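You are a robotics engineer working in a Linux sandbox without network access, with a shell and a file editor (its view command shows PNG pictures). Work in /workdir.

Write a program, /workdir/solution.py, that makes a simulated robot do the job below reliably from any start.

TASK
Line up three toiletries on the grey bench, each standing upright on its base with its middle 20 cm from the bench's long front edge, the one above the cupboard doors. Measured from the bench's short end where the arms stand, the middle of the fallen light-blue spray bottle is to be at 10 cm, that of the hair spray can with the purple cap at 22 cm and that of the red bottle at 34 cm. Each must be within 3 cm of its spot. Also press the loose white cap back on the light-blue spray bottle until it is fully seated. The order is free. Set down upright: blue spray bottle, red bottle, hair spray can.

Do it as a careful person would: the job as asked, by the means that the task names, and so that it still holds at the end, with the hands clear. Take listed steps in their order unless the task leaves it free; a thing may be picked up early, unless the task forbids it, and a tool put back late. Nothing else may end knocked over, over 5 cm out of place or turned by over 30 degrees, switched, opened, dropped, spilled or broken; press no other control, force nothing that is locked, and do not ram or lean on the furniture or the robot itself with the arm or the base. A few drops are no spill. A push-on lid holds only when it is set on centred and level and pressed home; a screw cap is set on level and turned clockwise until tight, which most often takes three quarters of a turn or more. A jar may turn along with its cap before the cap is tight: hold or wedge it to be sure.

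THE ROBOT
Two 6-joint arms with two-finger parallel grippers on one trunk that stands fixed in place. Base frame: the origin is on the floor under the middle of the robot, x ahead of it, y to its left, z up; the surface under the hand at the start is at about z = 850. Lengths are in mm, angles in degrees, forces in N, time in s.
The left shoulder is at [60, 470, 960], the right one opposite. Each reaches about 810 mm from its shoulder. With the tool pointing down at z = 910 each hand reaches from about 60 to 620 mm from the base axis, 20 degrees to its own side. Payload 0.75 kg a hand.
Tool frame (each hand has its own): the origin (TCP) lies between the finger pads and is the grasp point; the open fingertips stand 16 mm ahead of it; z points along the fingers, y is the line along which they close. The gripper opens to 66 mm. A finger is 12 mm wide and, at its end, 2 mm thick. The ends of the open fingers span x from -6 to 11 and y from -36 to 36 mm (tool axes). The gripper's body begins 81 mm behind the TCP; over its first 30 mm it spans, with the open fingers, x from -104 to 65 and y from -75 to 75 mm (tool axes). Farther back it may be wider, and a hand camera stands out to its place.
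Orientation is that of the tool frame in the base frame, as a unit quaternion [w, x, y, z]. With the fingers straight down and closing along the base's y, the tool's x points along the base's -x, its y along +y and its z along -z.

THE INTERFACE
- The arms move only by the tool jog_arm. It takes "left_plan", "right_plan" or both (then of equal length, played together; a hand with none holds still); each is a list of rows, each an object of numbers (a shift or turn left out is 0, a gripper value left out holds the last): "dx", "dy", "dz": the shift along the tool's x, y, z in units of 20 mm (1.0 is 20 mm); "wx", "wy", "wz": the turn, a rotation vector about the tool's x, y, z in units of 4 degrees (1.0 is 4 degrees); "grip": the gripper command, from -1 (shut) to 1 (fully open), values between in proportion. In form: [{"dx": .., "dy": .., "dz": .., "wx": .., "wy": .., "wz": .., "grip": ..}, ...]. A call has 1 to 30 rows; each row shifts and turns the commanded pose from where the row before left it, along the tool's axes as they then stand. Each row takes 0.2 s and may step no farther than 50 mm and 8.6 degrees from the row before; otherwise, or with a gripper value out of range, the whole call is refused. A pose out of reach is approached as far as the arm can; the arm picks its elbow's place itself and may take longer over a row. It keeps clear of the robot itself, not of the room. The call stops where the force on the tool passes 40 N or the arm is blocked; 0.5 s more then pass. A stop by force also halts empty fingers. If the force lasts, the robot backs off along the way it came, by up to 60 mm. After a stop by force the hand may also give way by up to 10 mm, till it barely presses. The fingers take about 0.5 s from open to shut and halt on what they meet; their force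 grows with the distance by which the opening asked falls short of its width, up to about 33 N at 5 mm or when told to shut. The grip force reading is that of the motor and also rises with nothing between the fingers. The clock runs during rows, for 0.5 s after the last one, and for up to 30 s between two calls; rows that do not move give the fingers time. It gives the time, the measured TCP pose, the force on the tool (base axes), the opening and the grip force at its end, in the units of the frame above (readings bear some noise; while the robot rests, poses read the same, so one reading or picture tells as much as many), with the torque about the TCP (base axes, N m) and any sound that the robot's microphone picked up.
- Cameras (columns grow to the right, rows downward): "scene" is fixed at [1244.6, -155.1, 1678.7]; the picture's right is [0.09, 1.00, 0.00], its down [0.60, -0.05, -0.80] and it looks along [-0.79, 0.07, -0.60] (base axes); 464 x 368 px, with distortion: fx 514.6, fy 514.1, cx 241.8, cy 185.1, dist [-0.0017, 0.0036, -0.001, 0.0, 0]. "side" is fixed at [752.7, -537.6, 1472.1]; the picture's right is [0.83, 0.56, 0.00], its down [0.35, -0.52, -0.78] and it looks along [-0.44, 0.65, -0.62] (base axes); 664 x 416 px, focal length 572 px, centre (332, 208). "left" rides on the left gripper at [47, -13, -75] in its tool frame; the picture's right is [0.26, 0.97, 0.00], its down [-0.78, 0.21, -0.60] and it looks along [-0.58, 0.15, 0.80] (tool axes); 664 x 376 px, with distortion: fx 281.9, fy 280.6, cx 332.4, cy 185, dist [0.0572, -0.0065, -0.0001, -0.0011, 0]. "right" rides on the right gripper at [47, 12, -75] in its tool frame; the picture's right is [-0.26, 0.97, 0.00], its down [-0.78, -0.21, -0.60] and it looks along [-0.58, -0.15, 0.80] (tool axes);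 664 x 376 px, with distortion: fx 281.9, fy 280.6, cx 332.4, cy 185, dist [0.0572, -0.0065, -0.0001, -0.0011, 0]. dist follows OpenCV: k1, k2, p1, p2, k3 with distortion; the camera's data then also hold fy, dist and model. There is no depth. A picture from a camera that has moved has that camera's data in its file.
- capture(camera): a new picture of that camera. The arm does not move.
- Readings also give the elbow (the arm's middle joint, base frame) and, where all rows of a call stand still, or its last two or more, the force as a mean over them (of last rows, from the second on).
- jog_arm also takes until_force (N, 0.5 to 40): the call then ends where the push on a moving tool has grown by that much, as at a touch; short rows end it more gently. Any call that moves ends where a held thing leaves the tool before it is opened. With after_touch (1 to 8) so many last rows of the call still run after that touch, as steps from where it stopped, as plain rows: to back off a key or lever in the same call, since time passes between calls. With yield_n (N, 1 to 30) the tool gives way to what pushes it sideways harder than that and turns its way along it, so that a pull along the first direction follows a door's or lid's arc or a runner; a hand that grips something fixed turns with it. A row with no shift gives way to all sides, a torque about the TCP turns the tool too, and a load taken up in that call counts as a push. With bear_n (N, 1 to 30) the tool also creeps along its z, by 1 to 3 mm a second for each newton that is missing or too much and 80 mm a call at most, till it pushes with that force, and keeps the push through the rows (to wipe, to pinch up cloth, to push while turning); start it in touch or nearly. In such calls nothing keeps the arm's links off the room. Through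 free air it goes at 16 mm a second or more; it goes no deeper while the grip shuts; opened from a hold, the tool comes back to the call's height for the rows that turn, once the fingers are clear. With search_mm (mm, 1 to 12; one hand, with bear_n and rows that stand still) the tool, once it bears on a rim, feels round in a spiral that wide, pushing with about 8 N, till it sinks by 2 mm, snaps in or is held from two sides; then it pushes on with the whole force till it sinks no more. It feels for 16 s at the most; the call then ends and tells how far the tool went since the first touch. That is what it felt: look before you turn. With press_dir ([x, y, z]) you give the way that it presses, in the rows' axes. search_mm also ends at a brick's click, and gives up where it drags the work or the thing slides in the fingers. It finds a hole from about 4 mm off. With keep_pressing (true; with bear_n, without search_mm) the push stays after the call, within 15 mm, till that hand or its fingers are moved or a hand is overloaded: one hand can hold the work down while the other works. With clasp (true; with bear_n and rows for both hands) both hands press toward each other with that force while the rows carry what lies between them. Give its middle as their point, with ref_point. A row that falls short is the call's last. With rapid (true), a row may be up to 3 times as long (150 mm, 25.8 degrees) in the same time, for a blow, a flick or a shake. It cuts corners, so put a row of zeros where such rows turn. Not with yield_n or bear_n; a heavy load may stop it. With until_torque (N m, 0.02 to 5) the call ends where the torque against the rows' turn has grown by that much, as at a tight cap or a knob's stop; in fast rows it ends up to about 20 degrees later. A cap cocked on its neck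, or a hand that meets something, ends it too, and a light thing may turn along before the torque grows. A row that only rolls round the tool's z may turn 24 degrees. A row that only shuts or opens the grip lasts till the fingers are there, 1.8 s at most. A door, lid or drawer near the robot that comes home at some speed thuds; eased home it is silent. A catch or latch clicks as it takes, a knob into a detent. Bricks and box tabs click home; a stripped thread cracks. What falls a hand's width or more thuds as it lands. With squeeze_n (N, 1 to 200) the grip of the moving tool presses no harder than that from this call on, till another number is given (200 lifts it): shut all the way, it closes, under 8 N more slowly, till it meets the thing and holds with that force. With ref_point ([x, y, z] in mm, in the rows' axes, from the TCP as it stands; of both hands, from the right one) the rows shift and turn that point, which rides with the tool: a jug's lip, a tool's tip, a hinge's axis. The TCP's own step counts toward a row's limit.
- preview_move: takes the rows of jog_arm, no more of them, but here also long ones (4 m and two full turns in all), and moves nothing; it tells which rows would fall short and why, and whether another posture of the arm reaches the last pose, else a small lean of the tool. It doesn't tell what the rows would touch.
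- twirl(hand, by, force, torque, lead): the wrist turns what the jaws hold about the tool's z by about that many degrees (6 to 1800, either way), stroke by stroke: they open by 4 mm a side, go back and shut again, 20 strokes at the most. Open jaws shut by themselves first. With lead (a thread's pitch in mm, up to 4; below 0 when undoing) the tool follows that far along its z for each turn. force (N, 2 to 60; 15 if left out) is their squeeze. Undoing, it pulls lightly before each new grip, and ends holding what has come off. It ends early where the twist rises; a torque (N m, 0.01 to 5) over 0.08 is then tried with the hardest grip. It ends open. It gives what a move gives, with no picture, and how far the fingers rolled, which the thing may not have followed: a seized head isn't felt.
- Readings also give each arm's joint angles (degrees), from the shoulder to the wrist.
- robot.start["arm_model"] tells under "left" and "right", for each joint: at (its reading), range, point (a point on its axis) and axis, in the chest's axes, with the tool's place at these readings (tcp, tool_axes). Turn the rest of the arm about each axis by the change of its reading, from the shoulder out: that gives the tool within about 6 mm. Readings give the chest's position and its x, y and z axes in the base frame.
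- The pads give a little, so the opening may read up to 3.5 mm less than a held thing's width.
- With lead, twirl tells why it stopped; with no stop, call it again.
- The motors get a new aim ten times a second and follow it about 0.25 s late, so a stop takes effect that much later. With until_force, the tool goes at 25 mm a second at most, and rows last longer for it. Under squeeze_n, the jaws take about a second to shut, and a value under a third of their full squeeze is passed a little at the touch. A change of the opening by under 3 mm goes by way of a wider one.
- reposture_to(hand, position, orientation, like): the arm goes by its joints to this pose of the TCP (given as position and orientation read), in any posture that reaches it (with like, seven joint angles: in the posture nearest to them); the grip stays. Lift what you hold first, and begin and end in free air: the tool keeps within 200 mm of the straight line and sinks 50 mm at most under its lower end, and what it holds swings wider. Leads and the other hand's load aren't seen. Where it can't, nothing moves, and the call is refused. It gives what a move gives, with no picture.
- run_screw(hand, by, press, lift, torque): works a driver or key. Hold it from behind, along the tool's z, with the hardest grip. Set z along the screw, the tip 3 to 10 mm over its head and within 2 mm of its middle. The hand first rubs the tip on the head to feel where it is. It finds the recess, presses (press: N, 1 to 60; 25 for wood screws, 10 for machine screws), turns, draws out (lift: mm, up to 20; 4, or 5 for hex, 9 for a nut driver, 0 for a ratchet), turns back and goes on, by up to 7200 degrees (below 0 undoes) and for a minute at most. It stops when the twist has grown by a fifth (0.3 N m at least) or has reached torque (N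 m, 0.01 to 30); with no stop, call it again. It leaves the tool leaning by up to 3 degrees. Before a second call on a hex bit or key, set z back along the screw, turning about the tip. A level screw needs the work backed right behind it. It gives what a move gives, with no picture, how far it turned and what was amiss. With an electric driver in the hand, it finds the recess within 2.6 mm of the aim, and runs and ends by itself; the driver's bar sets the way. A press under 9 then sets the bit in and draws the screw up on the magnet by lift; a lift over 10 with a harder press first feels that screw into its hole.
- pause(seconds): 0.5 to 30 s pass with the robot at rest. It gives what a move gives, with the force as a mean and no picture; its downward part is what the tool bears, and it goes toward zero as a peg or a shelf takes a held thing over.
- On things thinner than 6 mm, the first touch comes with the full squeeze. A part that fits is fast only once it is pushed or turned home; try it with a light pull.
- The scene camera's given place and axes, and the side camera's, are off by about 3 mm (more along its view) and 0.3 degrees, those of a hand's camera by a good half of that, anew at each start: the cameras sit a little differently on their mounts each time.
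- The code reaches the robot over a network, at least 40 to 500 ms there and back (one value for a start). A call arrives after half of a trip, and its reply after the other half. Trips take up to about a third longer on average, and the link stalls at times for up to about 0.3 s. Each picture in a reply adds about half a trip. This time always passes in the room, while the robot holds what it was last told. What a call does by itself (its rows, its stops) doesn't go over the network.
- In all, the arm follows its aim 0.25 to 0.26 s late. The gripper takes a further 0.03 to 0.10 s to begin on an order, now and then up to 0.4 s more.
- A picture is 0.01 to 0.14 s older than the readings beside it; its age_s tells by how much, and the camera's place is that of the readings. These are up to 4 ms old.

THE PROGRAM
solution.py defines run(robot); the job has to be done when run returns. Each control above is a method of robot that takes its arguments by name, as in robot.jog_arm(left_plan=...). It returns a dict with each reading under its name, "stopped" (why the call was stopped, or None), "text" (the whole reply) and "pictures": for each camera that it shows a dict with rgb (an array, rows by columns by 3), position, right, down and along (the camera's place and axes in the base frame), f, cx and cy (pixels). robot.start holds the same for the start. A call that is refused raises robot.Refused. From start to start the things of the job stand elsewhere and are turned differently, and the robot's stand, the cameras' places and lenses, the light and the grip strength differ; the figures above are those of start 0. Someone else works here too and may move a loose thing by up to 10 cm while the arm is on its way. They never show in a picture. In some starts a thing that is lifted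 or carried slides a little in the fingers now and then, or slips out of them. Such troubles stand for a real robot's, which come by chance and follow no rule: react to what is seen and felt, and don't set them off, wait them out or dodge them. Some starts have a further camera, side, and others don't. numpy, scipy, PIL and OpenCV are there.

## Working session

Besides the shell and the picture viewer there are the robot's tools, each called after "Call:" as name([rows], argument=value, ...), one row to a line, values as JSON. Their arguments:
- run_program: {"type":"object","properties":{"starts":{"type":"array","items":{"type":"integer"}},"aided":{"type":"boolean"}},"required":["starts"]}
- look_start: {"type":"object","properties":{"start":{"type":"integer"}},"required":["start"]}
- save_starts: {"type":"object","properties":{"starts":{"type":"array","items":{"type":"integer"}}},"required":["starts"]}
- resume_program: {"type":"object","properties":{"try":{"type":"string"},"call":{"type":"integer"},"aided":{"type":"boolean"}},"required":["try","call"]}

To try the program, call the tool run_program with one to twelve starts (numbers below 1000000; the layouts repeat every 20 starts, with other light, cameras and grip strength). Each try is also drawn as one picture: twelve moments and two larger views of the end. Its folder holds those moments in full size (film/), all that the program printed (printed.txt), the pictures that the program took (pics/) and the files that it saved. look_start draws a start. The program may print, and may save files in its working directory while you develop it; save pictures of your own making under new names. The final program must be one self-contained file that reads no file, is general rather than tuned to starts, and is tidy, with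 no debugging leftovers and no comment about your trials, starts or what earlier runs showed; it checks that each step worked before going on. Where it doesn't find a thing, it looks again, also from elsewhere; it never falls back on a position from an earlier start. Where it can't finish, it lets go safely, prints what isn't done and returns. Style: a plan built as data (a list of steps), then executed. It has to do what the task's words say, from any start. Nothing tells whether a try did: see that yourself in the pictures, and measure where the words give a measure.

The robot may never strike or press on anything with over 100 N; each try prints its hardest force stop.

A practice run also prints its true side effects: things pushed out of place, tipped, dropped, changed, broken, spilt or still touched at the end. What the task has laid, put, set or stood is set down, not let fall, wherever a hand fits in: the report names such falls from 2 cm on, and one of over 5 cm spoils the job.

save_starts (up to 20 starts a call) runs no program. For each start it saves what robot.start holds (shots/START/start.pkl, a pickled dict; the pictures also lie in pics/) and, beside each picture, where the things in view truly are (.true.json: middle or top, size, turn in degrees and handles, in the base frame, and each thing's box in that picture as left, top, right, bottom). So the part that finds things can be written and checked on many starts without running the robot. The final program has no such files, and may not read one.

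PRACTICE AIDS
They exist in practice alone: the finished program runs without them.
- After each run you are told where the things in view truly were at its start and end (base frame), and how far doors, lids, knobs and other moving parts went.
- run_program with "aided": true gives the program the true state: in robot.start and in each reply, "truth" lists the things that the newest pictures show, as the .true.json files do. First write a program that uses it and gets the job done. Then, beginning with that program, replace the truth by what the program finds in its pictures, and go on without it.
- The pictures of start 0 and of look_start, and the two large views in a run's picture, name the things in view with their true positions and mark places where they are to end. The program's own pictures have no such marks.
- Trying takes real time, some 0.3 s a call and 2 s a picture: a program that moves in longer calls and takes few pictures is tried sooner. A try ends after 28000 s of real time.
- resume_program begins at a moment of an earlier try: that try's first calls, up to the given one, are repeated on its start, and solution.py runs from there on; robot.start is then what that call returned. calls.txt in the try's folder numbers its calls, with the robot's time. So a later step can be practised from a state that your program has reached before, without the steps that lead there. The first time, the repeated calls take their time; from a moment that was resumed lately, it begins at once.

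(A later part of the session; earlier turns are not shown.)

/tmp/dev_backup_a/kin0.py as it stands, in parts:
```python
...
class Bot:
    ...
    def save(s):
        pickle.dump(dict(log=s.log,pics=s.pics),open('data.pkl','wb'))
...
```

Call:
run_program(starts=[212,213,214,215,216,217,218,219,326,333,349,355], aided=false)

```text
start 212: the program ran to its end; ended at 289 s after 191 calls; force stops 0; side effects: none; picture: runs/019_start212/film.png
truly, at the start (base frame, mm): face mist bottle middle [421.0, -120.0, 872.0], turned 90.0 degrees; bench front top [1050.0, -48.0, 850.0], turned 90.0 degrees; hair oil bottle middle [558.0, -21.0, 932.0], turned -7.0 degrees; hair spray can middle [348.0, 16.0, 927.0], turned 17.0 degrees; lid middle [348.0, 16.0, 994.0], turned 17.0 degrees; spray cap middle [380.0, -200.0, 874.0], turned 90.0 degrees; bottle cap middle [362.0, -242.0, 865.0], turned 166.0 degrees; hair gel bottle middle [349.0, -294.0, 864.0], turned 166.0 degrees; spray bottle trigger middle [371.0, -454.0, 1075.0], turned to -0.0 degrees (shut 0.0, open 20.0); hair oil flip lid middle [558.0, -21.0, 1020.0], turned to -0.0 degrees (shut 0.0, open 150.0); face mist spray button middle [514.0, -120.0, 872.0], slid to -0.0 (shut 0.0, open 5.0); spray bottle middle [335.0, -460.0, 985.0], turned -170.0 degrees; rinsing beaker middle [500.0, -490.0, 900.0], turned 90.0 degrees; hand cream bottle middle [627.0, -332.0, 864.0], turned -122.0 degrees; toothbrush mug middle [395.0, -605.0, 1170.0], turned -170.0 degrees; toothbrush middle [417.0, -593.0, 1218.0], turned 34.0 degrees
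truly, at the end (base frame, mm): face mist bottle middle [373.0, -121.0, 931.0], turned 3.0 degrees; hair oil bottle middle [613.0, -117.0, 932.0], turned -2.0 degrees; hair spray can middle [490.0, -123.0, 927.0], turned 45.0 degrees; spray cap middle [373.0, -121.0, 1017.0], turned 31.0 degrees; spray bottle trigger middle [371.0, -454.0, 1075.0], turned to -0.0 degrees (shut 0.0, open 20.0); lid middle [490.0, -123.0, 994.0], turned 45.0 degrees; bottle cap middle [362.0, -242.0, 865.0], turned 166.0 degrees; hair gel bottle middle [349.0, -294.0, 864.0], turned 166.0 degrees; spray bottle middle [335.0, -460.0, 985.0], turned -170.0 degrees; hair oil flip lid middle [613.0, -117.0, 1020.0], turned to -0.0 degrees (shut 0.0, open 150.0); toothbrush middle [417.0, -593.0, 1218.0], turned 34.0 degrees; toothbrush mug middle [395.0, -605.0, 1170.0], turned -170.0 degrees; toothbrush middle [374.0, -619.0, 1218.0], turned -146.0 degrees; rinsing beaker middle [500.0, -490.0, 900.0], turned 90.0 degrees; lid middle [640.0, -480.0, 1051.0], turned -175.0 degrees; hand cream bottle middle [627.0, -332.0, 864.0], turned -122.0 degrees
truly, parts that move: spray bottle trigger turns from 0 (shut) to 20 (open) degrees: -0 at the start, -0 to -0 on the way, -0 at the end; hair oil flip lid turns from 0 (shut) to 150 (open) degrees: -0 at the start, -0 to -0 on the way, -0 at the end; face mist spray button slides from 0 (shut) to 5 (open) mm: -0 at the start, -0 to -0 on the way, -0 at the end
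Setback: the blue spray bottle isn't where it was
Done.

start 213: the program ran to its end; ended at 268 s after 176 calls; force stops 0; side effects: none; picture: runs/019_start213/film.png
truly, at the start (base frame, mm): face mist bottle middle [421.0, -70.0, 872.0], turned 90.0 degrees; bench front top [1050.0, 2.0, 850.0], turned 90.0 degrees; hair oil bottle middle [434.0, -4.0, 932.0], turned 4.0 degrees; hair spray can middle [324.0, 67.0, 927.0], turned -83.0 degrees; lid middle [324.0, 67.0, 994.0], turned -83.0 degrees; hair oil flip lid middle [434.0, -4.0, 1020.0], turned to -0.0 degrees (shut 0.0, open 150.0); spray cap middle [380.0, -150.0, 874.0], turned 90.0 degrees; bottle cap middle [362.0, -192.0, 865.0], turned 166.0 degrees; hair gel bottle middle [349.0, -244.0, 864.0], turned 166.0 degrees; spray bottle trigger middle [371.0, -404.0, 1075.0], turned to -0.0 degrees (shut 0.0, open 20.0); face mist spray button middle [514.0, -70.0, 872.0], slid to -0.0 (shut 0.0, open 5.0); spray bottle middle [335.0, -410.0, 985.0], turned -170.0 degrees; rinsing beaker middle [500.0, -440.0, 900.0], turned 90.0 degrees; hand cream bottle middle [627.0, -282.0, 864.0], turned -122.0 degrees; lid middle [640.0, -430.0, 1051.0], turned -175.0 degrees; toothbrush mug middle [395.0, -555.0, 1170.0], turned -170.0 degrees
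truly, at the end (base frame, mm): face mist bottle middle [375.0, -70.0, 931.0], turned 124.0 degrees; hair oil bottle middle [609.0, -68.0, 932.0], turned -92.0 degrees; hair spray can middle [495.0, -70.0, 927.0], turned -68.0 degrees; spray bottle trigger middle [371.0, -404.0, 1075.0], turned to -0.0 degrees (shut 0.0, open 20.0); spray cap middle [375.0, -70.0, 1017.0], turned 178.0 degrees; spray bottle middle [335.0, -410.0, 985.0], turned -170.0 degrees; lid middle [495.0, -70.0, 994.0], turned -68.0 degrees; hair gel bottle middle [349.0, -244.0, 864.0], turned 166.0 degrees; bottle cap middle [362.0, -192.0, 865.0], turned 166.0 degrees; toothbrush middle [417.0, -543.0, 1218.0], turned 34.0 degrees; toothbrush mug middle [395.0, -555.0, 1170.0], turned -170.0 degrees; hair oil flip lid middle [609.0, -68.0, 1020.0], turned to -0.0 degrees (shut 0.0, open 150.0); rinsing beaker middle [500.0, -440.0, 900.0], turned 90.0 degrees; lid middle [640.0, -430.0, 1051.0], turned -175.0 degrees; hand cream bottle middle [627.0, -282.0, 864.0], turned -122.0 degrees
truly, parts that move: hair oil flip lid turns from 0 (shut) to 150 (open) degrees: -0 at the start, -0 to -0 on the way, -0 at the end; spray bottle trigger turns from 0 (shut) to 20 (open) degrees: -0 at the start, -0 to -0 on the way, -0 at the end; face mist spray button slides from 0 (shut) to 5 (open) mm: -0 at the start, -0 to -0 on the way, -0 at the end
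Done.

start 214: the program ran to its end; ended at 287 s after 180 calls; force stops 0; side effects: none; picture: runs/019_start214/film.png
truly, at the start (base frame, mm): face mist bottle middle [421.0, -70.0, 872.0], turned 90.0 degrees; bench front top [1050.0, 2.0, 850.0], turned 90.0 degrees; hair oil bottle middle [455.0, 88.0, 932.0], turned 52.0 degrees; hair spray can middle [341.0, 7.0, 927.0], turned -75.0 degrees; lid middle [341.0, 7.0, 994.0], turned -75.0 degrees; hair oil flip lid middle [455.0, 88.0, 1020.0], turned to -0.0 degrees (shut 0.0, open 150.0); spray cap middle [380.0, -150.0, 874.0], turned 90.0 degrees; bottle cap middle [362.0, -192.0, 865.0], turned 166.0 degrees; hair gel bottle middle [349.0, -244.0, 864.0], turned 166.0 degrees; spray bottle trigger middle [371.0, -404.0, 1075.0], turned to -0.0 degrees (shut 0.0, open 20.0); face mist spray button middle [514.0, -70.0, 872.0], slid to -0.0 (shut 0.0, open 5.0); spray bottle middle [335.0, -410.0, 985.0], turned -170.0 degrees; rinsing beaker middle [500.0, -440.0, 900.0], turned 90.0 degrees; hand cream bottle middle [627.0, -282.0, 864.0], turned -122.0 degrees; lid middle [640.0, -430.0, 1051.0], turned -175.0 degrees; toothbrush mug middle [395.0, -555.0, 1170.0], turned -170.0 degrees
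truly, at the end (base frame, mm): face mist bottle middle [372.0, -73.0, 931.0], turned 128.0 degrees; hair oil bottle middle [612.0, -67.0, 932.0], turned 143.0 degrees; hair spray can middle [493.0, -71.0, 927.0], turned -68.0 degrees; spray bottle trigger middle [371.0, -404.0, 1075.0], turned to -0.0 degrees (shut 0.0, open 20.0); spray cap middle [372.0, -73.0, 1017.0], turned -115.0 degrees; spray bottle middle [335.0, -410.0, 985.0], turned -170.0 degrees; hair gel bottle middle [349.0, -244.0, 864.0], turned 166.0 degrees; lid middle [493.0, -71.0, 994.0], turned -68.0 degrees; bottle cap middle [362.0, -192.0, 865.0], turned 166.0 degrees; toothbrush middle [417.0, -543.0, 1218.0], turned 34.0 degrees; toothbrush mug middle [395.0, -555.0, 1170.0], turned -170.0 degrees; toothbrush middle [374.0, -569.0, 1218.0], turned -146.0 degrees; hair oil flip lid middle [612.0, -67.0, 1020.0], turned to -0.0 degrees (shut 0.0, open 150.0); rinsing beaker middle [500.0, -440.0, 900.0], turned 90.0 degrees; lid middle [640.0, -430.0, 1051.0], turned -175.0 degrees; sponge middle [350.0, -550.0, 866.0]
truly, parts that move: hair oil flip lid turns from 0 (shut) to 150 (open) degrees: -0 at the start, -0 to -0 on the way, -0 at the end; spray bottle trigger turns from 0 (shut) to 20 (open) degrees: -0 at the start, -0 to -0 on the way, -0 at the end; face mist spray button slides from 0 (shut) to 5 (open) mm: -0 at the start, -0 to -0 on the way, -0 at the end; right bench cupboard door turns from 0 (shut) to 108 (open) degrees: 0 at the start, 0 to 0 on the way, 0 at the end
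Done.

start 215: the program ran to its end; ended at 317 s after 188 calls; force stops 4, the hardest at 40 N; side effects: none; picture: runs/019_start215/film.png
truly, at the start (base frame, mm): face mist bottle middle [471.0, -120.0, 872.0], turned 90.0 degrees; bench front top [1100.0, -48.0, 850.0], turned 90.0 degrees; hair oil bottle middle [587.0, 38.0, 932.0], turned -155.0 degrees; hair spray can middle [389.0, 44.0, 927.0], turned -68.0 degrees; lid middle [389.0, 44.0, 994.0], turned -68.0 degrees; spray bottle trigger middle [421.0, -454.0, 1075.0], turned to -0.0 degrees (shut 0.0, open 20.0); spray cap middle [430.0, -200.0, 874.0], turned 90.0 degrees; bottle cap middle [412.0, -242.0, 865.0], turned 166.0 degrees; hair gel bottle middle [399.0, -294.0, 864.0], turned 166.0 degrees; spray bottle middle [385.0, -460.0, 985.0], turned -170.0 degrees; hair oil flip lid middle [587.0, 38.0, 1020.0], turned to -0.0 degrees (shut 0.0, open 150.0); face mist spray button middle [564.0, -120.0, 872.0], slid to -0.0 (shut 0.0, open 5.0); toothbrush mug middle [445.0, -605.0, 1170.0], turned -170.0 degrees; rinsing beaker middle [550.0, -490.0, 900.0], turned 90.0 degrees; toothbrush middle [467.0, -593.0, 1218.0], turned 34.0 degrees; toothbrush middle [424.0, -619.0, 1218.0], turned -146.0 degrees
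truly, at the end (base frame, mm): face mist bottle middle [422.0, -120.0, 931.0], turned 120.0 degrees; hair oil bottle middle [659.0, -120.0, 932.0], turned -180.0 degrees; hair spray can middle [543.0, -119.0, 927.0], turned -29.0 degrees; spray cap middle [422.0, -120.0, 1017.0], turned 126.0 degrees; spray bottle trigger middle [421.0, -454.0, 1075.0], turned to -0.0 degrees (shut 0.0, open 20.0); lid middle [543.0, -119.0, 994.0], turned -29.0 degrees; bottle cap middle [412.0, -242.0, 865.0], turned 166.0 degrees; hair gel bottle middle [399.0, -294.0, 864.0], turned 166.0 degrees; spray bottle middle [385.0, -460.0, 985.0], turned -170.0 degrees; hair oil flip lid middle [659.0, -119.0, 1020.0], turned to -0.0 degrees (shut 0.0, open 150.0); toothbrush middle [467.0, -593.0, 1218.0], turned 34.0 degrees; toothbrush mug middle [445.0, -605.0, 1170.0], turned -170.0 degrees; toothbrush middle [424.0, -619.0, 1218.0], turned -146.0 degrees; rinsing beaker middle [550.0, -490.0, 900.0], turned 90.0 degrees
truly, parts that move: spray bottle trigger turns from 0 (shut) to 20 (open) degrees: -0 at the start, -0 to -0 on the way, -0 at the end; hair oil flip lid turns from 0 (shut) to 150 (open) degrees: -0 at the start, -0 to -0 on the way, -0 at the end; face mist spray button slides from 0 (shut) to 5 (open) mm: -0 at the start, -0 to -0 on the way, -0 at the end
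Done.

start 216: the program ran to its end; ended at 274 s after 185 calls; force stops 0; side effects: none; picture: runs/019_start216/film.png
truly, at the start (base frame, mm): face mist bottle middle [421.0, -70.0, 872.0], turned 90.0 degrees; bench front top [1050.0, 2.0, 850.0], turned 90.0 degrees; hair oil bottle middle [457.0, 51.0, 932.0], turned 146.0 degrees; hair spray can middle [354.0, -7.0, 927.0], turned 89.0 degrees; lid middle [354.0, -7.0, 994.0], turned 89.0 degrees; hair oil flip lid middle [457.0, 51.0, 1020.0], turned to -0.0 degrees (shut 0.0, open 150.0); spray bottle trigger middle [371.0, -404.0, 1075.0], turned to -0.0 degrees (shut 0.0, open 20.0); spray cap middle [380.0, -150.0, 874.0], turned 90.0 degrees; hair gel bottle middle [349.0, -244.0, 864.0], turned 166.0 degrees; bottle cap middle [362.0, -192.0, 865.0], turned 166.0 degrees; spray bottle middle [335.0, -410.0, 985.0], turned -170.0 degrees; face mist spray button middle [514.0, -70.0, 872.0], slid to -0.0 (shut 0.0, open 5.0); rinsing beaker middle [500.0, -440.0, 900.0], turned 90.0 degrees; hand cream bottle middle [627.0, -282.0, 864.0], turned -122.0 degrees; toothbrush mug middle [395.0, -555.0, 1170.0], turned -170.0 degrees; lid middle [640.0, -430.0, 1051.0], turned -175.0 degrees
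truly, at the end (base frame, mm): face mist bottle middle [374.0, -72.0, 931.0], turned 82.0 degrees; hair oil bottle middle [611.0, -73.0, 932.0], turned 143.0 degrees; hair spray can middle [495.0, -73.0, 927.0], turned 155.0 degrees; spray bottle trigger middle [371.0, -404.0, 1075.0], turned to -0.0 degrees (shut 0.0, open 20.0); spray cap middle [374.0, -72.0, 1017.0], turned 112.0 degrees; spray bottle middle [335.0, -410.0, 985.0], turned -170.0 degrees; lid middle [495.0, -73.0, 994.0], turned 155.0 degrees; hair gel bottle middle [349.0, -244.0, 864.0], turned 166.0 degrees; bottle cap middle [362.0, -192.0, 865.0], turned 166.0 degrees; toothbrush middle [417.0, -543.0, 1218.0], turned 34.0 degrees; toothbrush mug middle [395.0, -555.0, 1170.0], turned -170.0 degrees; toothbrush middle [374.0, -569.0, 1218.0], turned -146.0 degrees; hair oil flip lid middle [611.0, -73.0, 1020.0], turned to -0.0 degrees (shut 0.0, open 150.0); rinsing beaker middle [500.0, -440.0, 900.0], turned 90.0 degrees; lid middle [640.0, -430.0, 1051.0], turned -175.0 degrees; sponge middle [350.0, -550.0, 866.0]
truly, parts that move: hair oil flip lid turns from 0 (shut) to 150 (open) degrees: -0 at the start, -0 to -0 on the way, -0 at the end; spray bottle trigger turns from 0 (shut) to 20 (open) degrees: -0 at the start, -0 to -0 on the way, -0 at the end; face mist spray button slides from 0 (shut) to 5 (open) mm: -0 at the start, -0 to -0 on the way, -0 at the end
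Done.

start 217: the program ran to its end; ended at 271 s after 178 calls; force stops 0; side effects: none; picture: runs/019_start217/film.png
truly, at the start (base frame, mm): face mist bottle middle [421.0, -120.0, 872.0], turned 90.0 degrees; bench front top [1050.0, -48.0, 850.0], turned 90.0 degrees; hair oil bottle middle [489.0, -30.0, 932.0], turned 55.0 degrees; hair spray can middle [334.0, -43.0, 927.0], turned -8.0 degrees; lid middle [334.0, -43.0, 994.0], turned -8.0 degrees; hair oil flip lid middle [489.0, -30.0, 1020.0], turned to -0.0 degrees (shut 0.0, open 150.0); spray cap middle [380.0, -200.0, 874.0], turned 90.0 degrees; bottle cap middle [362.0, -242.0, 865.0], turned 166.0 degrees; hair gel bottle middle [349.0, -294.0, 864.0], turned 166.0 degrees; spray bottle trigger middle [371.0, -454.0, 1075.0], turned to -0.0 degrees (shut 0.0, open 20.0); spray bottle middle [335.0, -460.0, 985.0], turned -170.0 degrees; face mist spray button middle [514.0, -120.0, 872.0], slid to -0.0 (shut 0.0, open 5.0); rinsing beaker middle [500.0, -490.0, 900.0], turned 90.0 degrees; toothbrush mug middle [395.0, -605.0, 1170.0], turned -170.0 degrees; toothbrush middle [417.0, -593.0, 1218.0], turned 34.0 degrees; hand cream bottle middle [627.0, -332.0, 864.0], turned -122.0 degrees
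truly, at the end (base frame, mm): face mist bottle middle [372.0, -121.0, 931.0], turned -61.0 degrees; hair oil bottle middle [611.0, -124.0, 932.0], turned -7.0 degrees; hair spray can middle [488.0, -125.0, 927.0], turned 6.0 degrees; spray cap middle [372.0, -121.0, 1017.0], turned 134.0 degrees; spray bottle trigger middle [371.0, -454.0, 1075.0], turned to -0.0 degrees (shut 0.0, open 20.0); lid middle [488.0, -125.0, 994.0], turned 6.0 degrees; bottle cap middle [362.0, -242.0, 865.0], turned 166.0 degrees; hair gel bottle middle [349.0, -294.0, 864.0], turned 166.0 degrees; spray bottle middle [335.0, -460.0, 985.0], turned -170.0 degrees; hair oil flip lid middle [611.0, -124.0, 1020.0], turned to -0.0 degrees (shut 0.0, open 150.0); toothbrush middle [417.0, -593.0, 1218.0], turned 34.0 degrees; toothbrush mug middle [395.0, -605.0, 1170.0], turned -170.0 degrees; toothbrush middle [374.0, -619.0, 1218.0], turned -146.0 degrees; rinsing beaker middle [500.0, -490.0, 900.0], turned 90.0 degrees; lid middle [640.0, -480.0, 1051.0], turned -175.0 degrees; hand cream bottle middle [627.0, -332.0, 864.0], turned -122.0 degrees
truly, parts that move: hair oil flip lid turns from 0 (shut) to 150 (open) degrees: -0 at the start, -0 to -0 on the way, -0 at the end; spray bottle trigger turns from 0 (shut) to 20 (open) degrees: -0 at the start, -0 to -0 on the way, -0 at the end; face mist spray button slides from 0 (shut) to 5 (open) mm: -0 at the start, -0 to -0 on the way, -0 at the end
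Setback: the blue spray bottle has been moved
Done.

start 218: the program ran to its end; ended at 418 s after 288 calls; force stops 0; side effects: none; picture: runs/019_start218/film.png
truly, at the start (base frame, mm): face mist bottle middle [421.0, -70.0, 872.0], turned 90.0 degrees; bench front top [1050.0, 2.0, 850.0], turned 90.0 degrees; hair oil bottle middle [552.0, -2.0, 932.0], turned 21.0 degrees; hair spray can middle [377.0, 18.0, 927.0], turned -68.0 degrees; lid middle [377.0, 18.0, 994.0], turned -68.0 degrees; spray bottle trigger middle [371.0, -404.0, 1075.0], turned to -0.0 degrees (shut 0.0, open 20.0); spray cap middle [380.0, -150.0, 874.0], turned 90.0 degrees; bottle cap middle [362.0, -192.0, 865.0], turned 166.0 degrees; hair gel bottle middle [349.0, -244.0, 864.0], turned 166.0 degrees; spray bottle middle [335.0, -410.0, 985.0], turned -170.0 degrees; hair oil flip lid middle [552.0, -2.0, 1020.0], turned to -0.0 degrees (shut 0.0, open 150.0); face mist spray button middle [514.0, -70.0, 872.0], slid to -0.0 (shut 0.0, open 5.0); toothbrush mug middle [395.0, -555.0, 1170.0], turned -170.0 degrees; rinsing beaker middle [500.0, -440.0, 900.0], turned 90.0 degrees; hand cream bottle middle [627.0, -282.0, 864.0], turned -122.0 degrees; lid middle [640.0, -430.0, 1051.0], turned -175.0 degrees
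truly, at the end (base frame, mm): face mist bottle middle [374.0, -71.0, 931.0], turned -135.0 degrees; hair oil bottle middle [615.0, -66.0, 932.0], turned 0.0 degrees; hair spray can middle [492.0, -71.0, 927.0], turned -18.0 degrees; spray bottle trigger middle [371.0, -404.0, 1075.0], turned to -0.0 degrees (shut 0.0, open 20.0); spray cap middle [374.0, -71.0, 1017.0], turned -172.0 degrees; spray bottle middle [335.0, -410.0, 985.0], turned -170.0 degrees; hair gel bottle middle [349.0, -244.0, 864.0], turned 166.0 degrees; lid middle [492.0, -71.0, 994.0], turned -18.0 degrees; bottle cap middle [362.0, -192.0, 865.0], turned 166.0 degrees; toothbrush mug middle [395.0, -555.0, 1170.0], turned -170.0 degrees; hair oil flip lid middle [615.0, -67.0, 1020.0], turned to -0.0 degrees (shut 0.0, open 150.0); rinsing beaker middle [500.0, -440.0, 900.0], turned 90.0 degrees; lid middle [640.0, -430.0, 1051.0], turned -175.0 degrees; sponge middle [350.0, -550.0, 866.0]; hand cream bottle middle [627.0, -282.0, 864.0], turned -122.0 degrees
truly, parts that move: spray bottle trigger turns from 0 (shut) to 20 (open) degrees: -0 at the start, -0 to -0 on the way, -0 at the end; hair oil flip lid turns from 0 (shut) to 150 (open) degrees: -0 at the start, -0 to -0 on the way, -0 at the end; face mist spray button slides from 0 (shut) to 5 (open) mm: -0 at the start, -0 to -0 on the way, -0 at the end
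Setback: the red bottle has slid in the fingers
Setback: the blue spray bottle has been moved
Setback: the blue spray bottle isn't in the fingers
Done.

start 219: the program ran to its end; ended at 277 s after 171 calls; force stops 0; side effects: none; picture: runs/019_start219/film.png
truly, at the start (base frame, mm): face mist bottle middle [421.0, -120.0, 872.0], turned 90.0 degrees; bench front top [1050.0, -48.0, 850.0], turned 90.0 degrees; hair oil bottle middle [527.0, -36.0, 932.0], turned -77.0 degrees; hair spray can middle [339.0, -8.0, 927.0], turned 155.0 degrees; lid middle [339.0, -8.0, 994.0], turned 155.0 degrees; spray bottle trigger middle [371.0, -454.0, 1075.0], turned to -0.0 degrees (shut 0.0, open 20.0); spray bottle middle [335.0, -460.0, 985.0], turned -170.0 degrees; hair gel bottle middle [349.0, -294.0, 864.0], turned 166.0 degrees; spray cap middle [380.0, -200.0, 874.0], turned 90.0 degrees; bottle cap middle [362.0, -242.0, 865.0], turned 166.0 degrees; hair oil flip lid middle [527.0, -36.0, 1020.0], turned to -0.0 degrees (shut 0.0, open 150.0); rinsing beaker middle [500.0, -490.0, 900.0], turned 90.0 degrees; face mist spray button middle [514.0, -120.0, 872.0], slid to -0.0 (shut 0.0, open 5.0); lid middle [640.0, -480.0, 1051.0], turned -175.0 degrees; toothbrush mug middle [395.0, -605.0, 1170.0], turned -170.0 degrees; hand cream bottle middle [627.0, -332.0, 864.0], turned -122.0 degrees
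truly, at the end (base frame, mm): face mist bottle middle [369.0, -121.0, 931.0], turned 125.0 degrees; hair oil bottle middle [613.0, -118.0, 932.0], turned -146.0 degrees; hair spray can middle [492.0, -124.0, 927.0], turned -150.0 degrees; spray cap middle [369.0, -121.0, 1017.0], turned 142.0 degrees; spray bottle trigger middle [371.0, -454.0, 1075.0], turned to -0.0 degrees (shut 0.0, open 20.0); lid middle [492.0, -124.0, 994.0], turned -150.0 degrees; bottle cap middle [362.0, -242.0, 865.0], turned 166.0 degrees; hair gel bottle middle [349.0, -294.0, 864.0], turned 166.0 degrees; spray bottle middle [335.0, -460.0, 985.0], turned -170.0 degrees; hair oil flip lid middle [613.0, -118.0, 1020.0], turned to -0.0 degrees (shut 0.0, open 150.0); toothbrush mug middle [395.0, -605.0, 1170.0], turned -170.0 degrees; rinsing beaker middle [500.0, -490.0, 900.0], turned 90.0 degrees; lid middle [640.0, -480.0, 1051.0], turned -175.0 degrees
truly, parts that move: spray bottle trigger turns from 0 (shut) to 20 (open) degrees: -0 at the start, -0 to -0 on the way, -0 at the end; hair oil flip lid turns from 0 (shut) to 150 (open) degrees: -0 at the start, -0 to -0 on the way, -0 at the end; face mist spray button slides from 0 (shut) to 5 (open) mm: -0 at the start, -0 to -0 on the way, -0 at the end; right bench cupboard door turns from 0 (shut) to 108 (open) degrees: 0 at the start, 0 to 0 on the way, 0 at the end
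Done.

start 326: the program ran to its end; ended at 373 s after 223 calls; force stops 0; side effects: none; picture: runs/019_start326/film.png
truly, at the start (base frame, mm): face mist bottle middle [471.0, -70.0, 872.0], turned 90.0 degrees; bench front top [1100.0, 2.0, 850.0], turned 90.0 degrees; hair oil bottle middle [519.0, 7.0, 932.0], turned 173.0 degrees; hair spray can middle [409.0, 8.0, 927.0], turned 180.0 degrees; lid middle [409.0, 8.0, 994.0], turned 180.0 degrees; hair oil flip lid middle [519.0, 7.0, 1020.0], turned to -0.0 degrees (shut 0.0, open 150.0); spray bottle trigger middle [421.0, -404.0, 1075.0], turned to -0.0 degrees (shut 0.0, open 20.0); spray cap middle [430.0, -150.0, 874.0], turned 90.0 degrees; bottle cap middle [412.0, -192.0, 865.0], turned 166.0 degrees; hair gel bottle middle [399.0, -244.0, 864.0], turned 166.0 degrees; spray bottle middle [385.0, -410.0, 985.0], turned -170.0 degrees; face mist spray button middle [564.0, -70.0, 872.0], slid to -0.0 (shut 0.0, open 5.0); toothbrush mug middle [445.0, -555.0, 1170.0], turned -170.0 degrees; rinsing beaker middle [550.0, -440.0, 900.0], turned 90.0 degrees
truly, at the end (base frame, mm): face mist bottle middle [422.0, -65.0, 931.0], turned 78.0 degrees; bench front top [1100.0, 2.0, 850.0], turned 90.0 degrees; hair oil bottle middle [664.0, -69.0, 932.0], turned 174.0 degrees; hair spray can middle [543.0, -72.0, 927.0], turned -113.0 degrees; spray bottle trigger middle [421.0, -404.0, 1075.0], turned to -0.0 degrees (shut 0.0, open 20.0); spray cap middle [422.0, -65.0, 1017.0], turned 99.0 degrees; spray bottle middle [385.0, -410.0, 985.0], turned -170.0 degrees; hair gel bottle middle [399.0, -244.0, 864.0], turned 166.0 degrees; bottle cap middle [412.0, -192.0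, 865.0], turned 166.0 degrees; lid middle [543.0, -72.0, 994.0], turned -113.0 degrees; toothbrush mug middle [445.0, -555.0, 1170.0], turned -170.0 degrees; rinsing beaker middle [550.0, -440.0, 900.0], turned 90.0 degrees; hair oil flip lid middle [664.0, -68.0, 1020.0], turned to -0.0 degrees (shut 0.0, open 150.0); sponge middle [400.0, -550.0, 866.0]
truly, parts that move: hair oil flip lid turns from 0 (shut) to 150 (open) degrees: -0 at the start, -0 to -0 on the way, -0 at the end; spray bottle trigger turns from 0 (shut) to 20 (open) degrees: -0 at the start, -0 to -0 on the way, -0 at the end; face mist spray button slides from 0 (shut) to 5 (open) mm: -0 at the start, -0 to -0 on the way, -0 at the end
Done.

start 333: the program ran to its end; ended at 308 s after 177 calls; force stops 0; side effects: none; picture: runs/019_start333/film.png
truly, at the start (base frame, mm): face mist bottle middle [421.0, -70.0, 872.0], turned 90.0 degrees; bench front top [1050.0, 2.0, 850.0], turned 90.0 degrees; hair oil bottle middle [434.0, -4.0, 932.0], turned 4.0 degrees; hair spray can middle [324.0, 67.0, 927.0], turned -83.0 degrees; lid middle [324.0, 67.0, 994.0], turned -83.0 degrees; hair oil flip lid middle [434.0, -4.0, 1020.0], turned to -0.0 degrees (shut 0.0, open 150.0); spray cap middle [380.0, -150.0, 874.0], turned 90.0 degrees; spray bottle trigger middle [371.0, -404.0, 1075.0], turned to -0.0 degrees (shut 0.0, open 20.0); bottle cap middle [362.0, -192.0, 865.0], turned 166.0 degrees; hair gel bottle middle [349.0, -244.0, 864.0], turned 166.0 degrees; spray bottle middle [335.0, -410.0, 985.0], turned -170.0 degrees; face mist spray button middle [514.0, -70.0, 872.0], slid to -0.0 (shut 0.0, open 5.0); rinsing beaker middle [500.0, -440.0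, 900.0], turned 90.0 degrees; toothbrush middle [417.0, -543.0, 1218.0], turned 34.0 degrees; toothbrush mug middle [395.0, -555.0, 1170.0], turned -170.0 degrees; hand cream bottle middle [627.0, -282.0, 864.0], turned -122.0 degrees
truly, at the end (base frame, mm): face mist bottle middle [372.0, -70.0, 931.0], turned 127.0 degrees; hair oil bottle middle [611.0, -67.0, 932.0], turned -91.0 degrees; hair spray can middle [493.0, -71.0, 927.0], turned -28.0 degrees; spray bottle trigger middle [371.0, -404.0, 1075.0], turned to -0.0 degrees (shut 0.0, open 20.0); spray cap middle [372.0, -70.0, 1017.0], turned -171.0 degrees; spray bottle middle [335.0, -410.0, 985.0], turned -170.0 degrees; lid middle [493.0, -71.0, 994.0], turned -28.0 degrees; hair gel bottle middle [349.0, -244.0, 864.0], turned 166.0 degrees; bottle cap middle [362.0, -192.0, 865.0], turned 166.0 degrees; toothbrush middle [417.0, -543.0, 1218.0], turned 34.0 degrees; toothbrush mug middle [395.0, -555.0, 1170.0], turned -170.0 degrees; toothbrush middle [374.0, -569.0, 1218.0], turned -146.0 degrees; hair oil flip lid middle [611.0, -67.0, 1020.0], turned to -0.0 degrees (shut 0.0, open 150.0); rinsing beaker middle [500.0, -440.0, 900.0], turned 90.0 degrees; lid middle [640.0, -430.0, 1051.0], turned -175.0 degrees; sponge middle [350.0, -550.0, 866.0]
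truly, parts that move: hair oil flip lid turns from 0 (shut) to 150 (open) degrees: -0 at the start, -0 to -0 on the way, -0 at the end; spray bottle trigger turns from 0 (shut) to 20 (open) degrees: -0 at the start, -0 to -0 on the way, -0 at the end; face mist spray button slides from 0 (shut) to 5 (open) mm: -0 at the start, -0 to -0 on the way, -0 at the end; right bench cupboard door turns from 0 (shut) to 108 (open) degrees: 0 at the start, 0 to 0 on the way, 0 at the end
Done.

start 349: the program ran to its end; ended at 288 s after 190 calls; force stops 0; side effects: none; picture: runs/019_start349/film.png
truly, at the start (base frame, mm): face mist bottle middle [471.0, -70.0, 872.0], turned 90.0 degrees; bench front top [1100.0, 2.0, 850.0], turned 90.0 degrees; hair oil bottle middle [618.0, 70.0, 932.0], turned 126.0 degrees; hair spray can middle [421.0, 1.0, 927.0], turned 85.0 degrees; spray bottle trigger middle [421.0, -404.0, 1075.0], turned to -0.0 degrees (shut 0.0, open 20.0); hair gel bottle middle [399.0, -244.0, 864.0], turned 166.0 degrees; bottle cap middle [412.0, -192.0, 865.0], turned 166.0 degrees; spray cap middle [430.0, -150.0, 874.0], turned 90.0 degrees; lid middle [421.0, 1.0, 994.0], turned 85.0 degrees; spray bottle middle [385.0, -410.0, 985.0], turned -170.0 degrees; face mist spray button middle [564.0, -70.0, 872.0], slid to -0.0 (shut 0.0, open 5.0); rinsing beaker middle [550.0, -440.0, 900.0], turned 90.0 degrees; hair oil flip lid middle [618.0, 70.0, 1020.0], turned to -0.0 degrees (shut 0.0, open 150.0); toothbrush mug middle [445.0, -555.0, 1170.0], turned -170.0 degrees; toothbrush middle [467.0, -543.0, 1218.0], turned 34.0 degrees; hand cream bottle middle [677.0, -282.0, 864.0], turned -122.0 degrees
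truly, at the end (base frame, mm): face mist bottle middle [422.0, -64.0, 931.0], turned 112.0 degrees; hair oil bottle middle [661.0, -68.0, 932.0], turned -164.0 degrees; hair spray can middle [538.0, -67.0, 927.0], turned 94.0 degrees; spray bottle trigger middle [421.0, -404.0, 1075.0], turned to -0.0 degrees (shut 0.0, open 20.0); spray cap middle [422.0, -64.0, 1017.0], turned 113.0 degrees; spray bottle middle [385.0, -410.0, 985.0], turned -170.0 degrees; hair gel bottle middle [399.0, -244.0, 864.0], turned 166.0 degrees; bottle cap middle [412.0, -192.0, 865.0], turned 166.0 degrees; lid middle [538.0, -67.0, 994.0], turned 94.0 degrees; toothbrush middle [467.0, -543.0, 1218.0], turned 34.0 degrees; toothbrush mug middle [445.0, -555.0, 1170.0], turned -170.0 degrees; toothbrush middle [424.0, -569.0, 1218.0], turned -146.0 degrees; hair oil flip lid middle [661.0, -68.0, 1020.0], turned to -0.0 degrees (shut 0.0, open 150.0); rinsing beaker middle [550.0, -440.0, 900.0], turned 90.0 degrees; sponge middle [400.0, -550.0, 866.0]; lid middle [690.0, -430.0, 1051.0], turned -175.0 degrees
truly, parts that move: spray bottle trigger turns from 0 (shut) to 20 (open) degrees: -0 at the start, -0 to -0 on the way, -0 at the end; face mist spray button slides from 0 (shut) to 5 (open) mm: -0 at the start, -0 to -0 on the way, -0 at the end; hair oil flip lid turns from 0 (shut) to 150 (open) degrees: -0 at the start, -0 to -0 on the way, -0 at the end
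Done.

start 355: the program ran to its end; ended at 395 s after 257 calls; force stops 3, the hardest at 40 N; side effects: none; picture: runs/019_start355/film.png
truly, at the start (base frame, mm): face mist bottle middle [471.0, -120.0, 872.0], turned 90.0 degrees; bench front top [1100.0, -48.0, 850.0], turned 90.0 degrees; hair oil bottle middle [587.0, 38.0, 932.0], turned -155.0 degrees; hair spray can middle [389.0, 44.0, 927.0], turned -68.0 degrees; lid middle [389.0, 44.0, 994.0], turned -68.0 degrees; spray cap middle [430.0, -200.0, 874.0], turned 90.0 degrees; bottle cap middle [412.0, -242.0, 865.0], turned 166.0 degrees; hair gel bottle middle [399.0, -294.0, 864.0], turned 166.0 degrees; spray bottle trigger middle [421.0, -454.0, 1075.0], turned to -0.0 degrees (shut 0.0, open 20.0); hair oil flip lid middle [587.0, 38.0, 1020.0], turned to -0.0 degrees (shut 0.0, open 150.0); spray bottle middle [385.0, -460.0, 985.0], turned -170.0 degrees; face mist spray button middle [564.0, -120.0, 872.0], slid to -0.0 (shut 0.0, open 5.0); rinsing beaker middle [550.0, -490.0, 900.0], turned 90.0 degrees; hand cream bottle middle [677.0, -332.0, 864.0], turned -122.0 degrees; toothbrush mug middle [445.0, -605.0, 1170.0], turned -170.0 degrees; toothbrush middle [467.0, -593.0, 1218.0], turned 34.0 degrees
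truly, at the end (base frame, mm): face mist bottle middle [425.0, -125.0, 931.0], turned -46.0 degrees; hair oil bottle middle [665.0, -117.0, 932.0], turned -166.0 degrees; hair spray can middle [544.0, -122.0, 927.0], turned -99.0 degrees; spray cap middle [425.0, -125.0, 1017.0], turned 135.0 degrees; spray bottle trigger middle [421.0, -454.0, 1075.0], turned to -0.0 degrees (shut 0.0, open 20.0); lid middle [544.0, -122.0, 994.0], turned -99.0 degrees; bottle cap middle [412.0, -242.0, 865.0], turned 166.0 degrees; hair gel bottle middle [399.0, -294.0, 864.0], turned 166.0 degrees; spray bottle middle [385.0, -460.0, 985.0], turned -170.0 degrees; hair oil flip lid middle [665.0, -117.0, 1020.0], turned to -0.0 degrees (shut 0.0, open 150.0); toothbrush middle [467.0, -593.0, 1218.0], turned 34.0 degrees; toothbrush mug middle [445.0, -605.0, 1170.0], turned -170.0 degrees; toothbrush middle [424.0, -619.0, 1218.0], turned -146.0 degrees; rinsing beaker middle [550.0, -490.0, 900.0], turned 90.0 degrees
truly, parts that move: spray bottle trigger turns from 0 (shut) to 20 (open) degrees: -0 at the start, -0 to -0 on the way, -0 at the end; hair oil flip lid turns from 0 (shut) to 150 (open) degrees: -0 at the start, -0 to -0 on the way, -0 at the end; face mist spray button slides from 0 (shut) to 5 (open) mm: -0 at the start, -0 to -0 on the way, -0 at the end; right bench cupboard door turns from 0 (shut) to 108 (open) degrees: 0 at the start, 0 to 0 on the way, 0 at the end
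Setback: the blue spray bottle has been moved
Setback: the blue spray bottle isn't in the fingers
Done.
```

View /workdir/runs/019_start355/film.png

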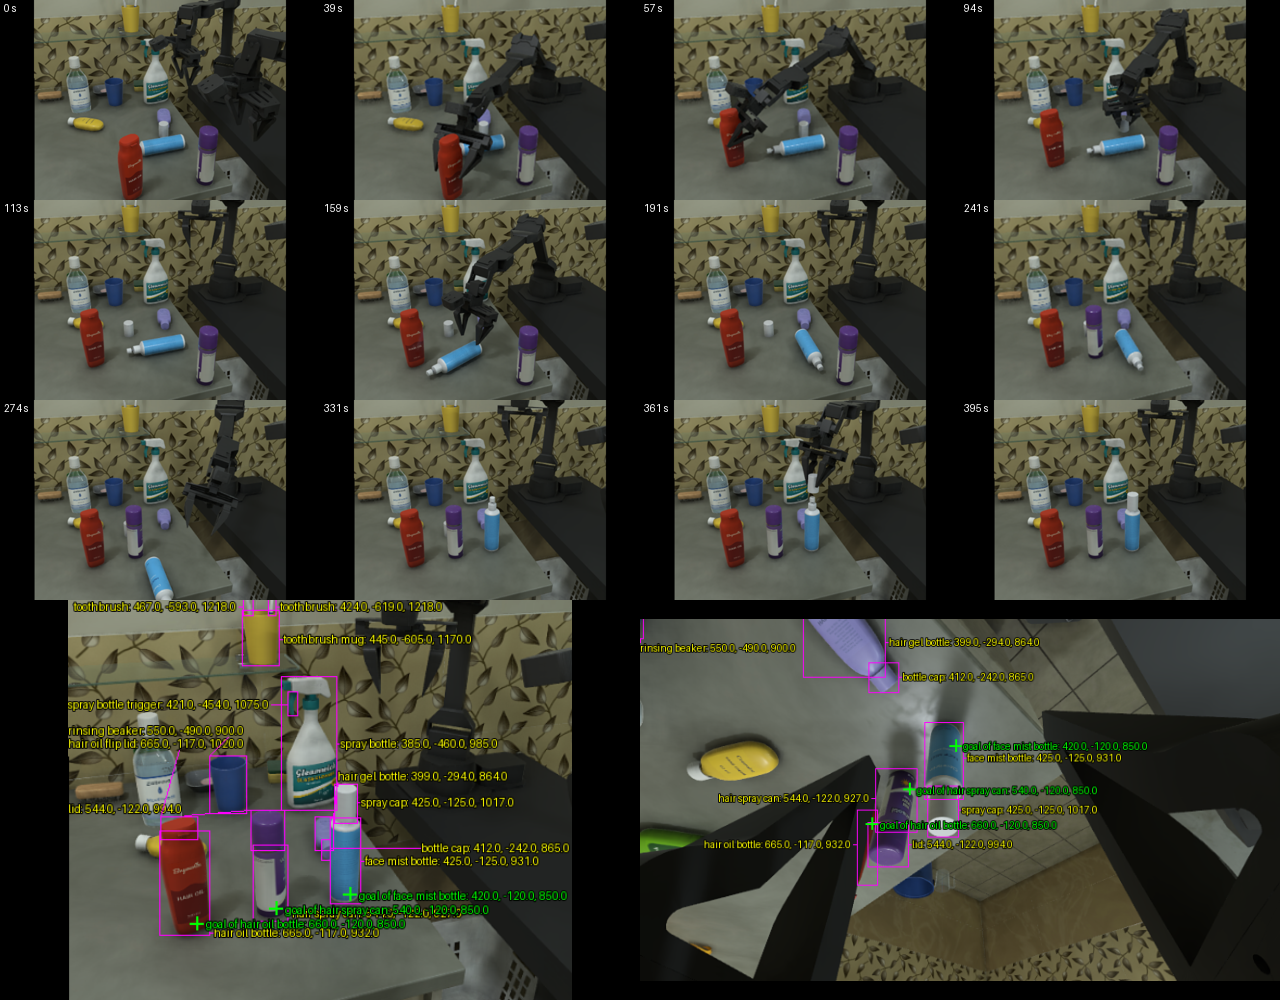

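View /workdir/runs/019_start218/film.png

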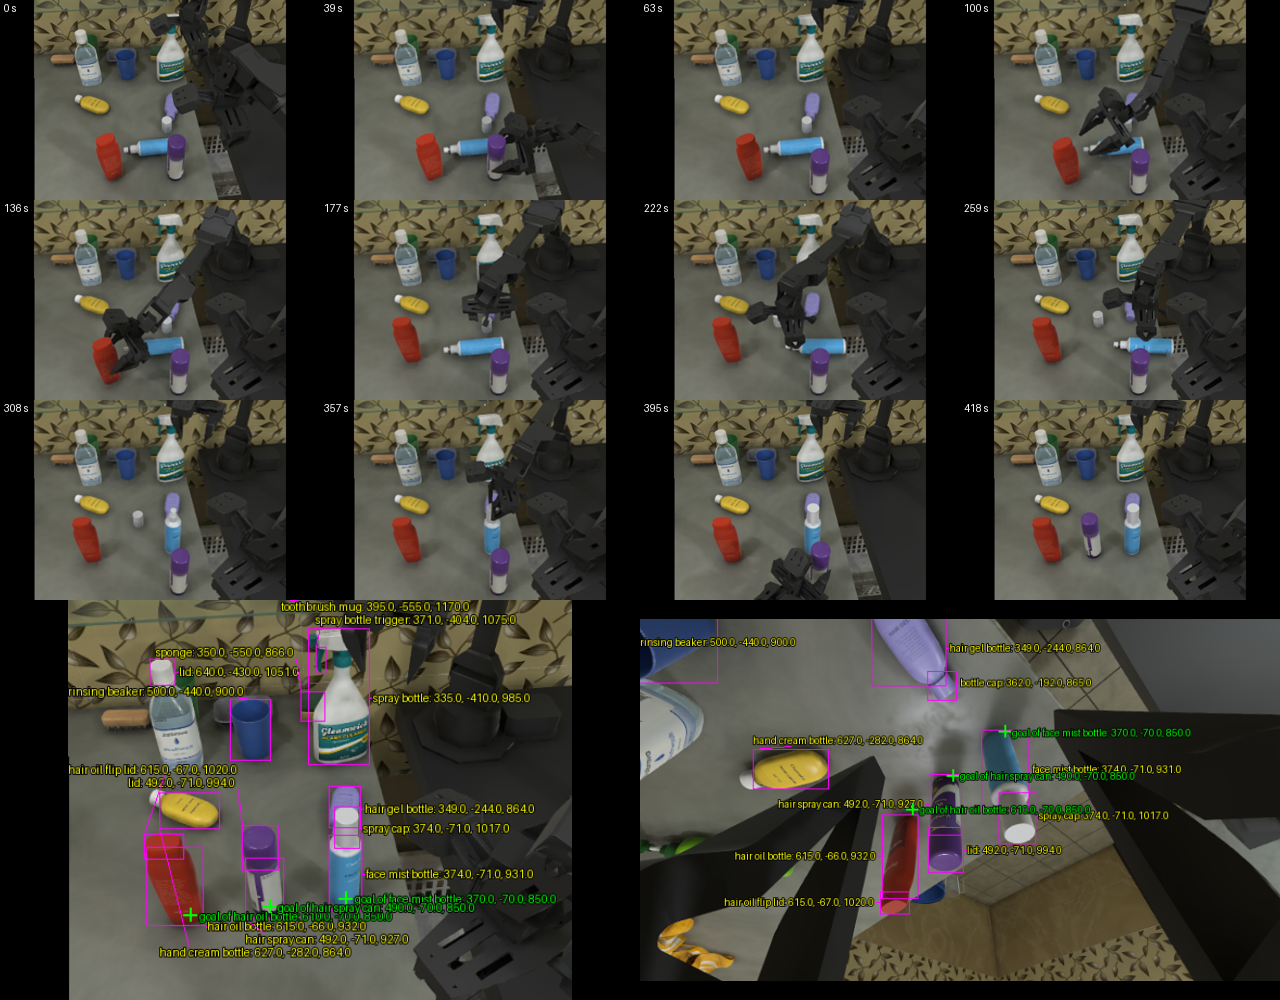

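```bash
cd /workdir && ls runs/019_start355 && for s in 019_start355 019_start215 019_start218 018_start206; do echo == $s; grep -n -i "stop\|thud\|left the\|leaves\|fell" runs/$s/calls.txt | cut -c1-260 | head -20; done; head -5 runs/019_start355/calls.txt | cut -c1-300
```

```text
calls.txt
film
film.png
pics
printed.txt
solution.py
== 019_start355
== 019_start215
== 019_start218
== 018_start206
1 0.1 s capture
2 0.3 s capture
3 5.8 s jog_arm
4 8.5 s jog_arm
5 8.6 s capture
```

```bash
cd /workdir && awk '$2>135 && $2<300' runs/019_start355/calls.txt | tr '\n' ';' | cut -c1-3000; echo; ls runs/019_start355/pics | grep -v json | grep scene | tr '\n' ' '; cat runs/019_start355/printed.txt
```

```text
86 159.0 s jog_arm;87 159.2 s capture;88 159.4 s capture;89 159.6 s capture;90 159.9 s capture;91 161.8 s jog_arm;92 162.8 s jog_arm;93 164.1 s jog_arm;94 164.2 s capture;95 166.9 s jog_arm;96 167.1 s capture;97 168.8 s jog_arm;98 170.4 s jog_arm;99 171.6 s jog_arm;100 171.7 s capture;101 171.9 s capture;102 172.2 s capture;103 177.0 s jog_arm;104 181.6 s jog_arm;105 182.5 s reposture_to;106 184.7 s jog_arm;107 185.8 s jog_arm;108 187.6 s jog_arm;109 190.6 s jog_arm;110 190.8 s capture;111 190.9 s capture;112 191.1 s capture;113 191.3 s capture;114 204.4 s jog_arm;115 204.5 s capture;116 204.7 s capture;117 204.9 s capture;118 205.2 s capture;119 207.7 s jog_arm;120 208.9 s jog_arm;121 210.1 s jog_arm;122 210.3 s capture;123 213.0 s jog_arm;124 214.0 s jog_arm;125 215.1 s jog_arm;126 215.2 s capture;127 217.1 s jog_arm;128 218.7 s jog_arm;129 218.8 s capture;130 219.1 s capture;131 219.3 s capture;132 225.0 s jog_arm;133 225.2 s capture;134 225.4 s capture;135 225.6 s capture;136 227.2 s jog_arm;137 229.8 s jog_arm;138 230.7 s reposture_to;139 232.5 s jog_arm;140 234.0 s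 jog_arm;141 236.0 s jog_arm;142 241.1 s jog_arm;143 241.2 s capture;144 241.4 s capture;145 241.6 s capture;146 241.8 s capture;147 252.2 s jog_arm;148 252.3 s capture;149 252.5 s capture;150 252.7 s capture;151 252.9 s capture;152 254.8 s jog_arm;153 255.8 s jog_arm;154 256.8 s jog_arm;155 256.9 s capture;156 259.6 s jog_arm;157 259.7 s capture;158 261.5 s jog_arm;159 263.1 s jog_arm;160 264.6 s jog_arm;161 264.7 s capture;162 264.9 s capture;163 265.1 s capture;164 270.2 s jog_arm;165 271.8 s jog_arm;166 273.5 s jog_arm;167 273.6 s capture;168 273.8 s capture;169 274.0 s capture;170 277.4 s jog_arm;171 277.5 s capture;172 277.7 s capture;173 277.9 s capture;174 278.1 s capture;175 291.3 s jog_arm;176 291.4 s capture;177 291.6 s capture;178 291.8 s capture;179 292.0 s capture;180 294.0 s jog_arm;181 295.2 s jog_arm;182 295.3 s capture;183 297.9 s jog_arm;184 298.9 s jog_arm;185 299.1 s capture;

000_scene.png 001_scene.png 006_scene.png 012_scene.png 024_scene.png 032_scene.png 044_scene.png 050_scene.png 080_scene.png 086_scene.png 091_scene.png 095_scene.png 101_scene.png 115_scene.png 126_scene.png 132_scene.png 147_scene.png 151_scene.png 162_scene.png 167_scene.png 180_scene.png 186_scene.png 190_scene.png 195_scene.png 207_scene.png 212_scene.png 226_scene.png 231_scene.png 249_scene.png 276_scene.png Setback: the blue spray bottle has been moved
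Setback: the blue spray bottle isn't in the fingers
Done.
```

```bash
cd /workdir && python3 -c "
from PIL import Image, ImageDraw
import glob
names=['086','091','095','101','115','151','162','167','180','186','190','195']
W,H=464,368
m=Image.new('RGB',(W*4,H*3))
for i,n in enumerate(names):
    im=Image.open(f'runs/019_start355/pics/{n}_scene.png').convert('RGB').resize((W,H))
    ImageDraw.Draw(im).text((5,5),n,fill=(255,255,0))
    m.paste(im,((i%4)*W,(i//4)*H))
m.save('/tmp/m355.png')
"
```

```text
(no output)
```

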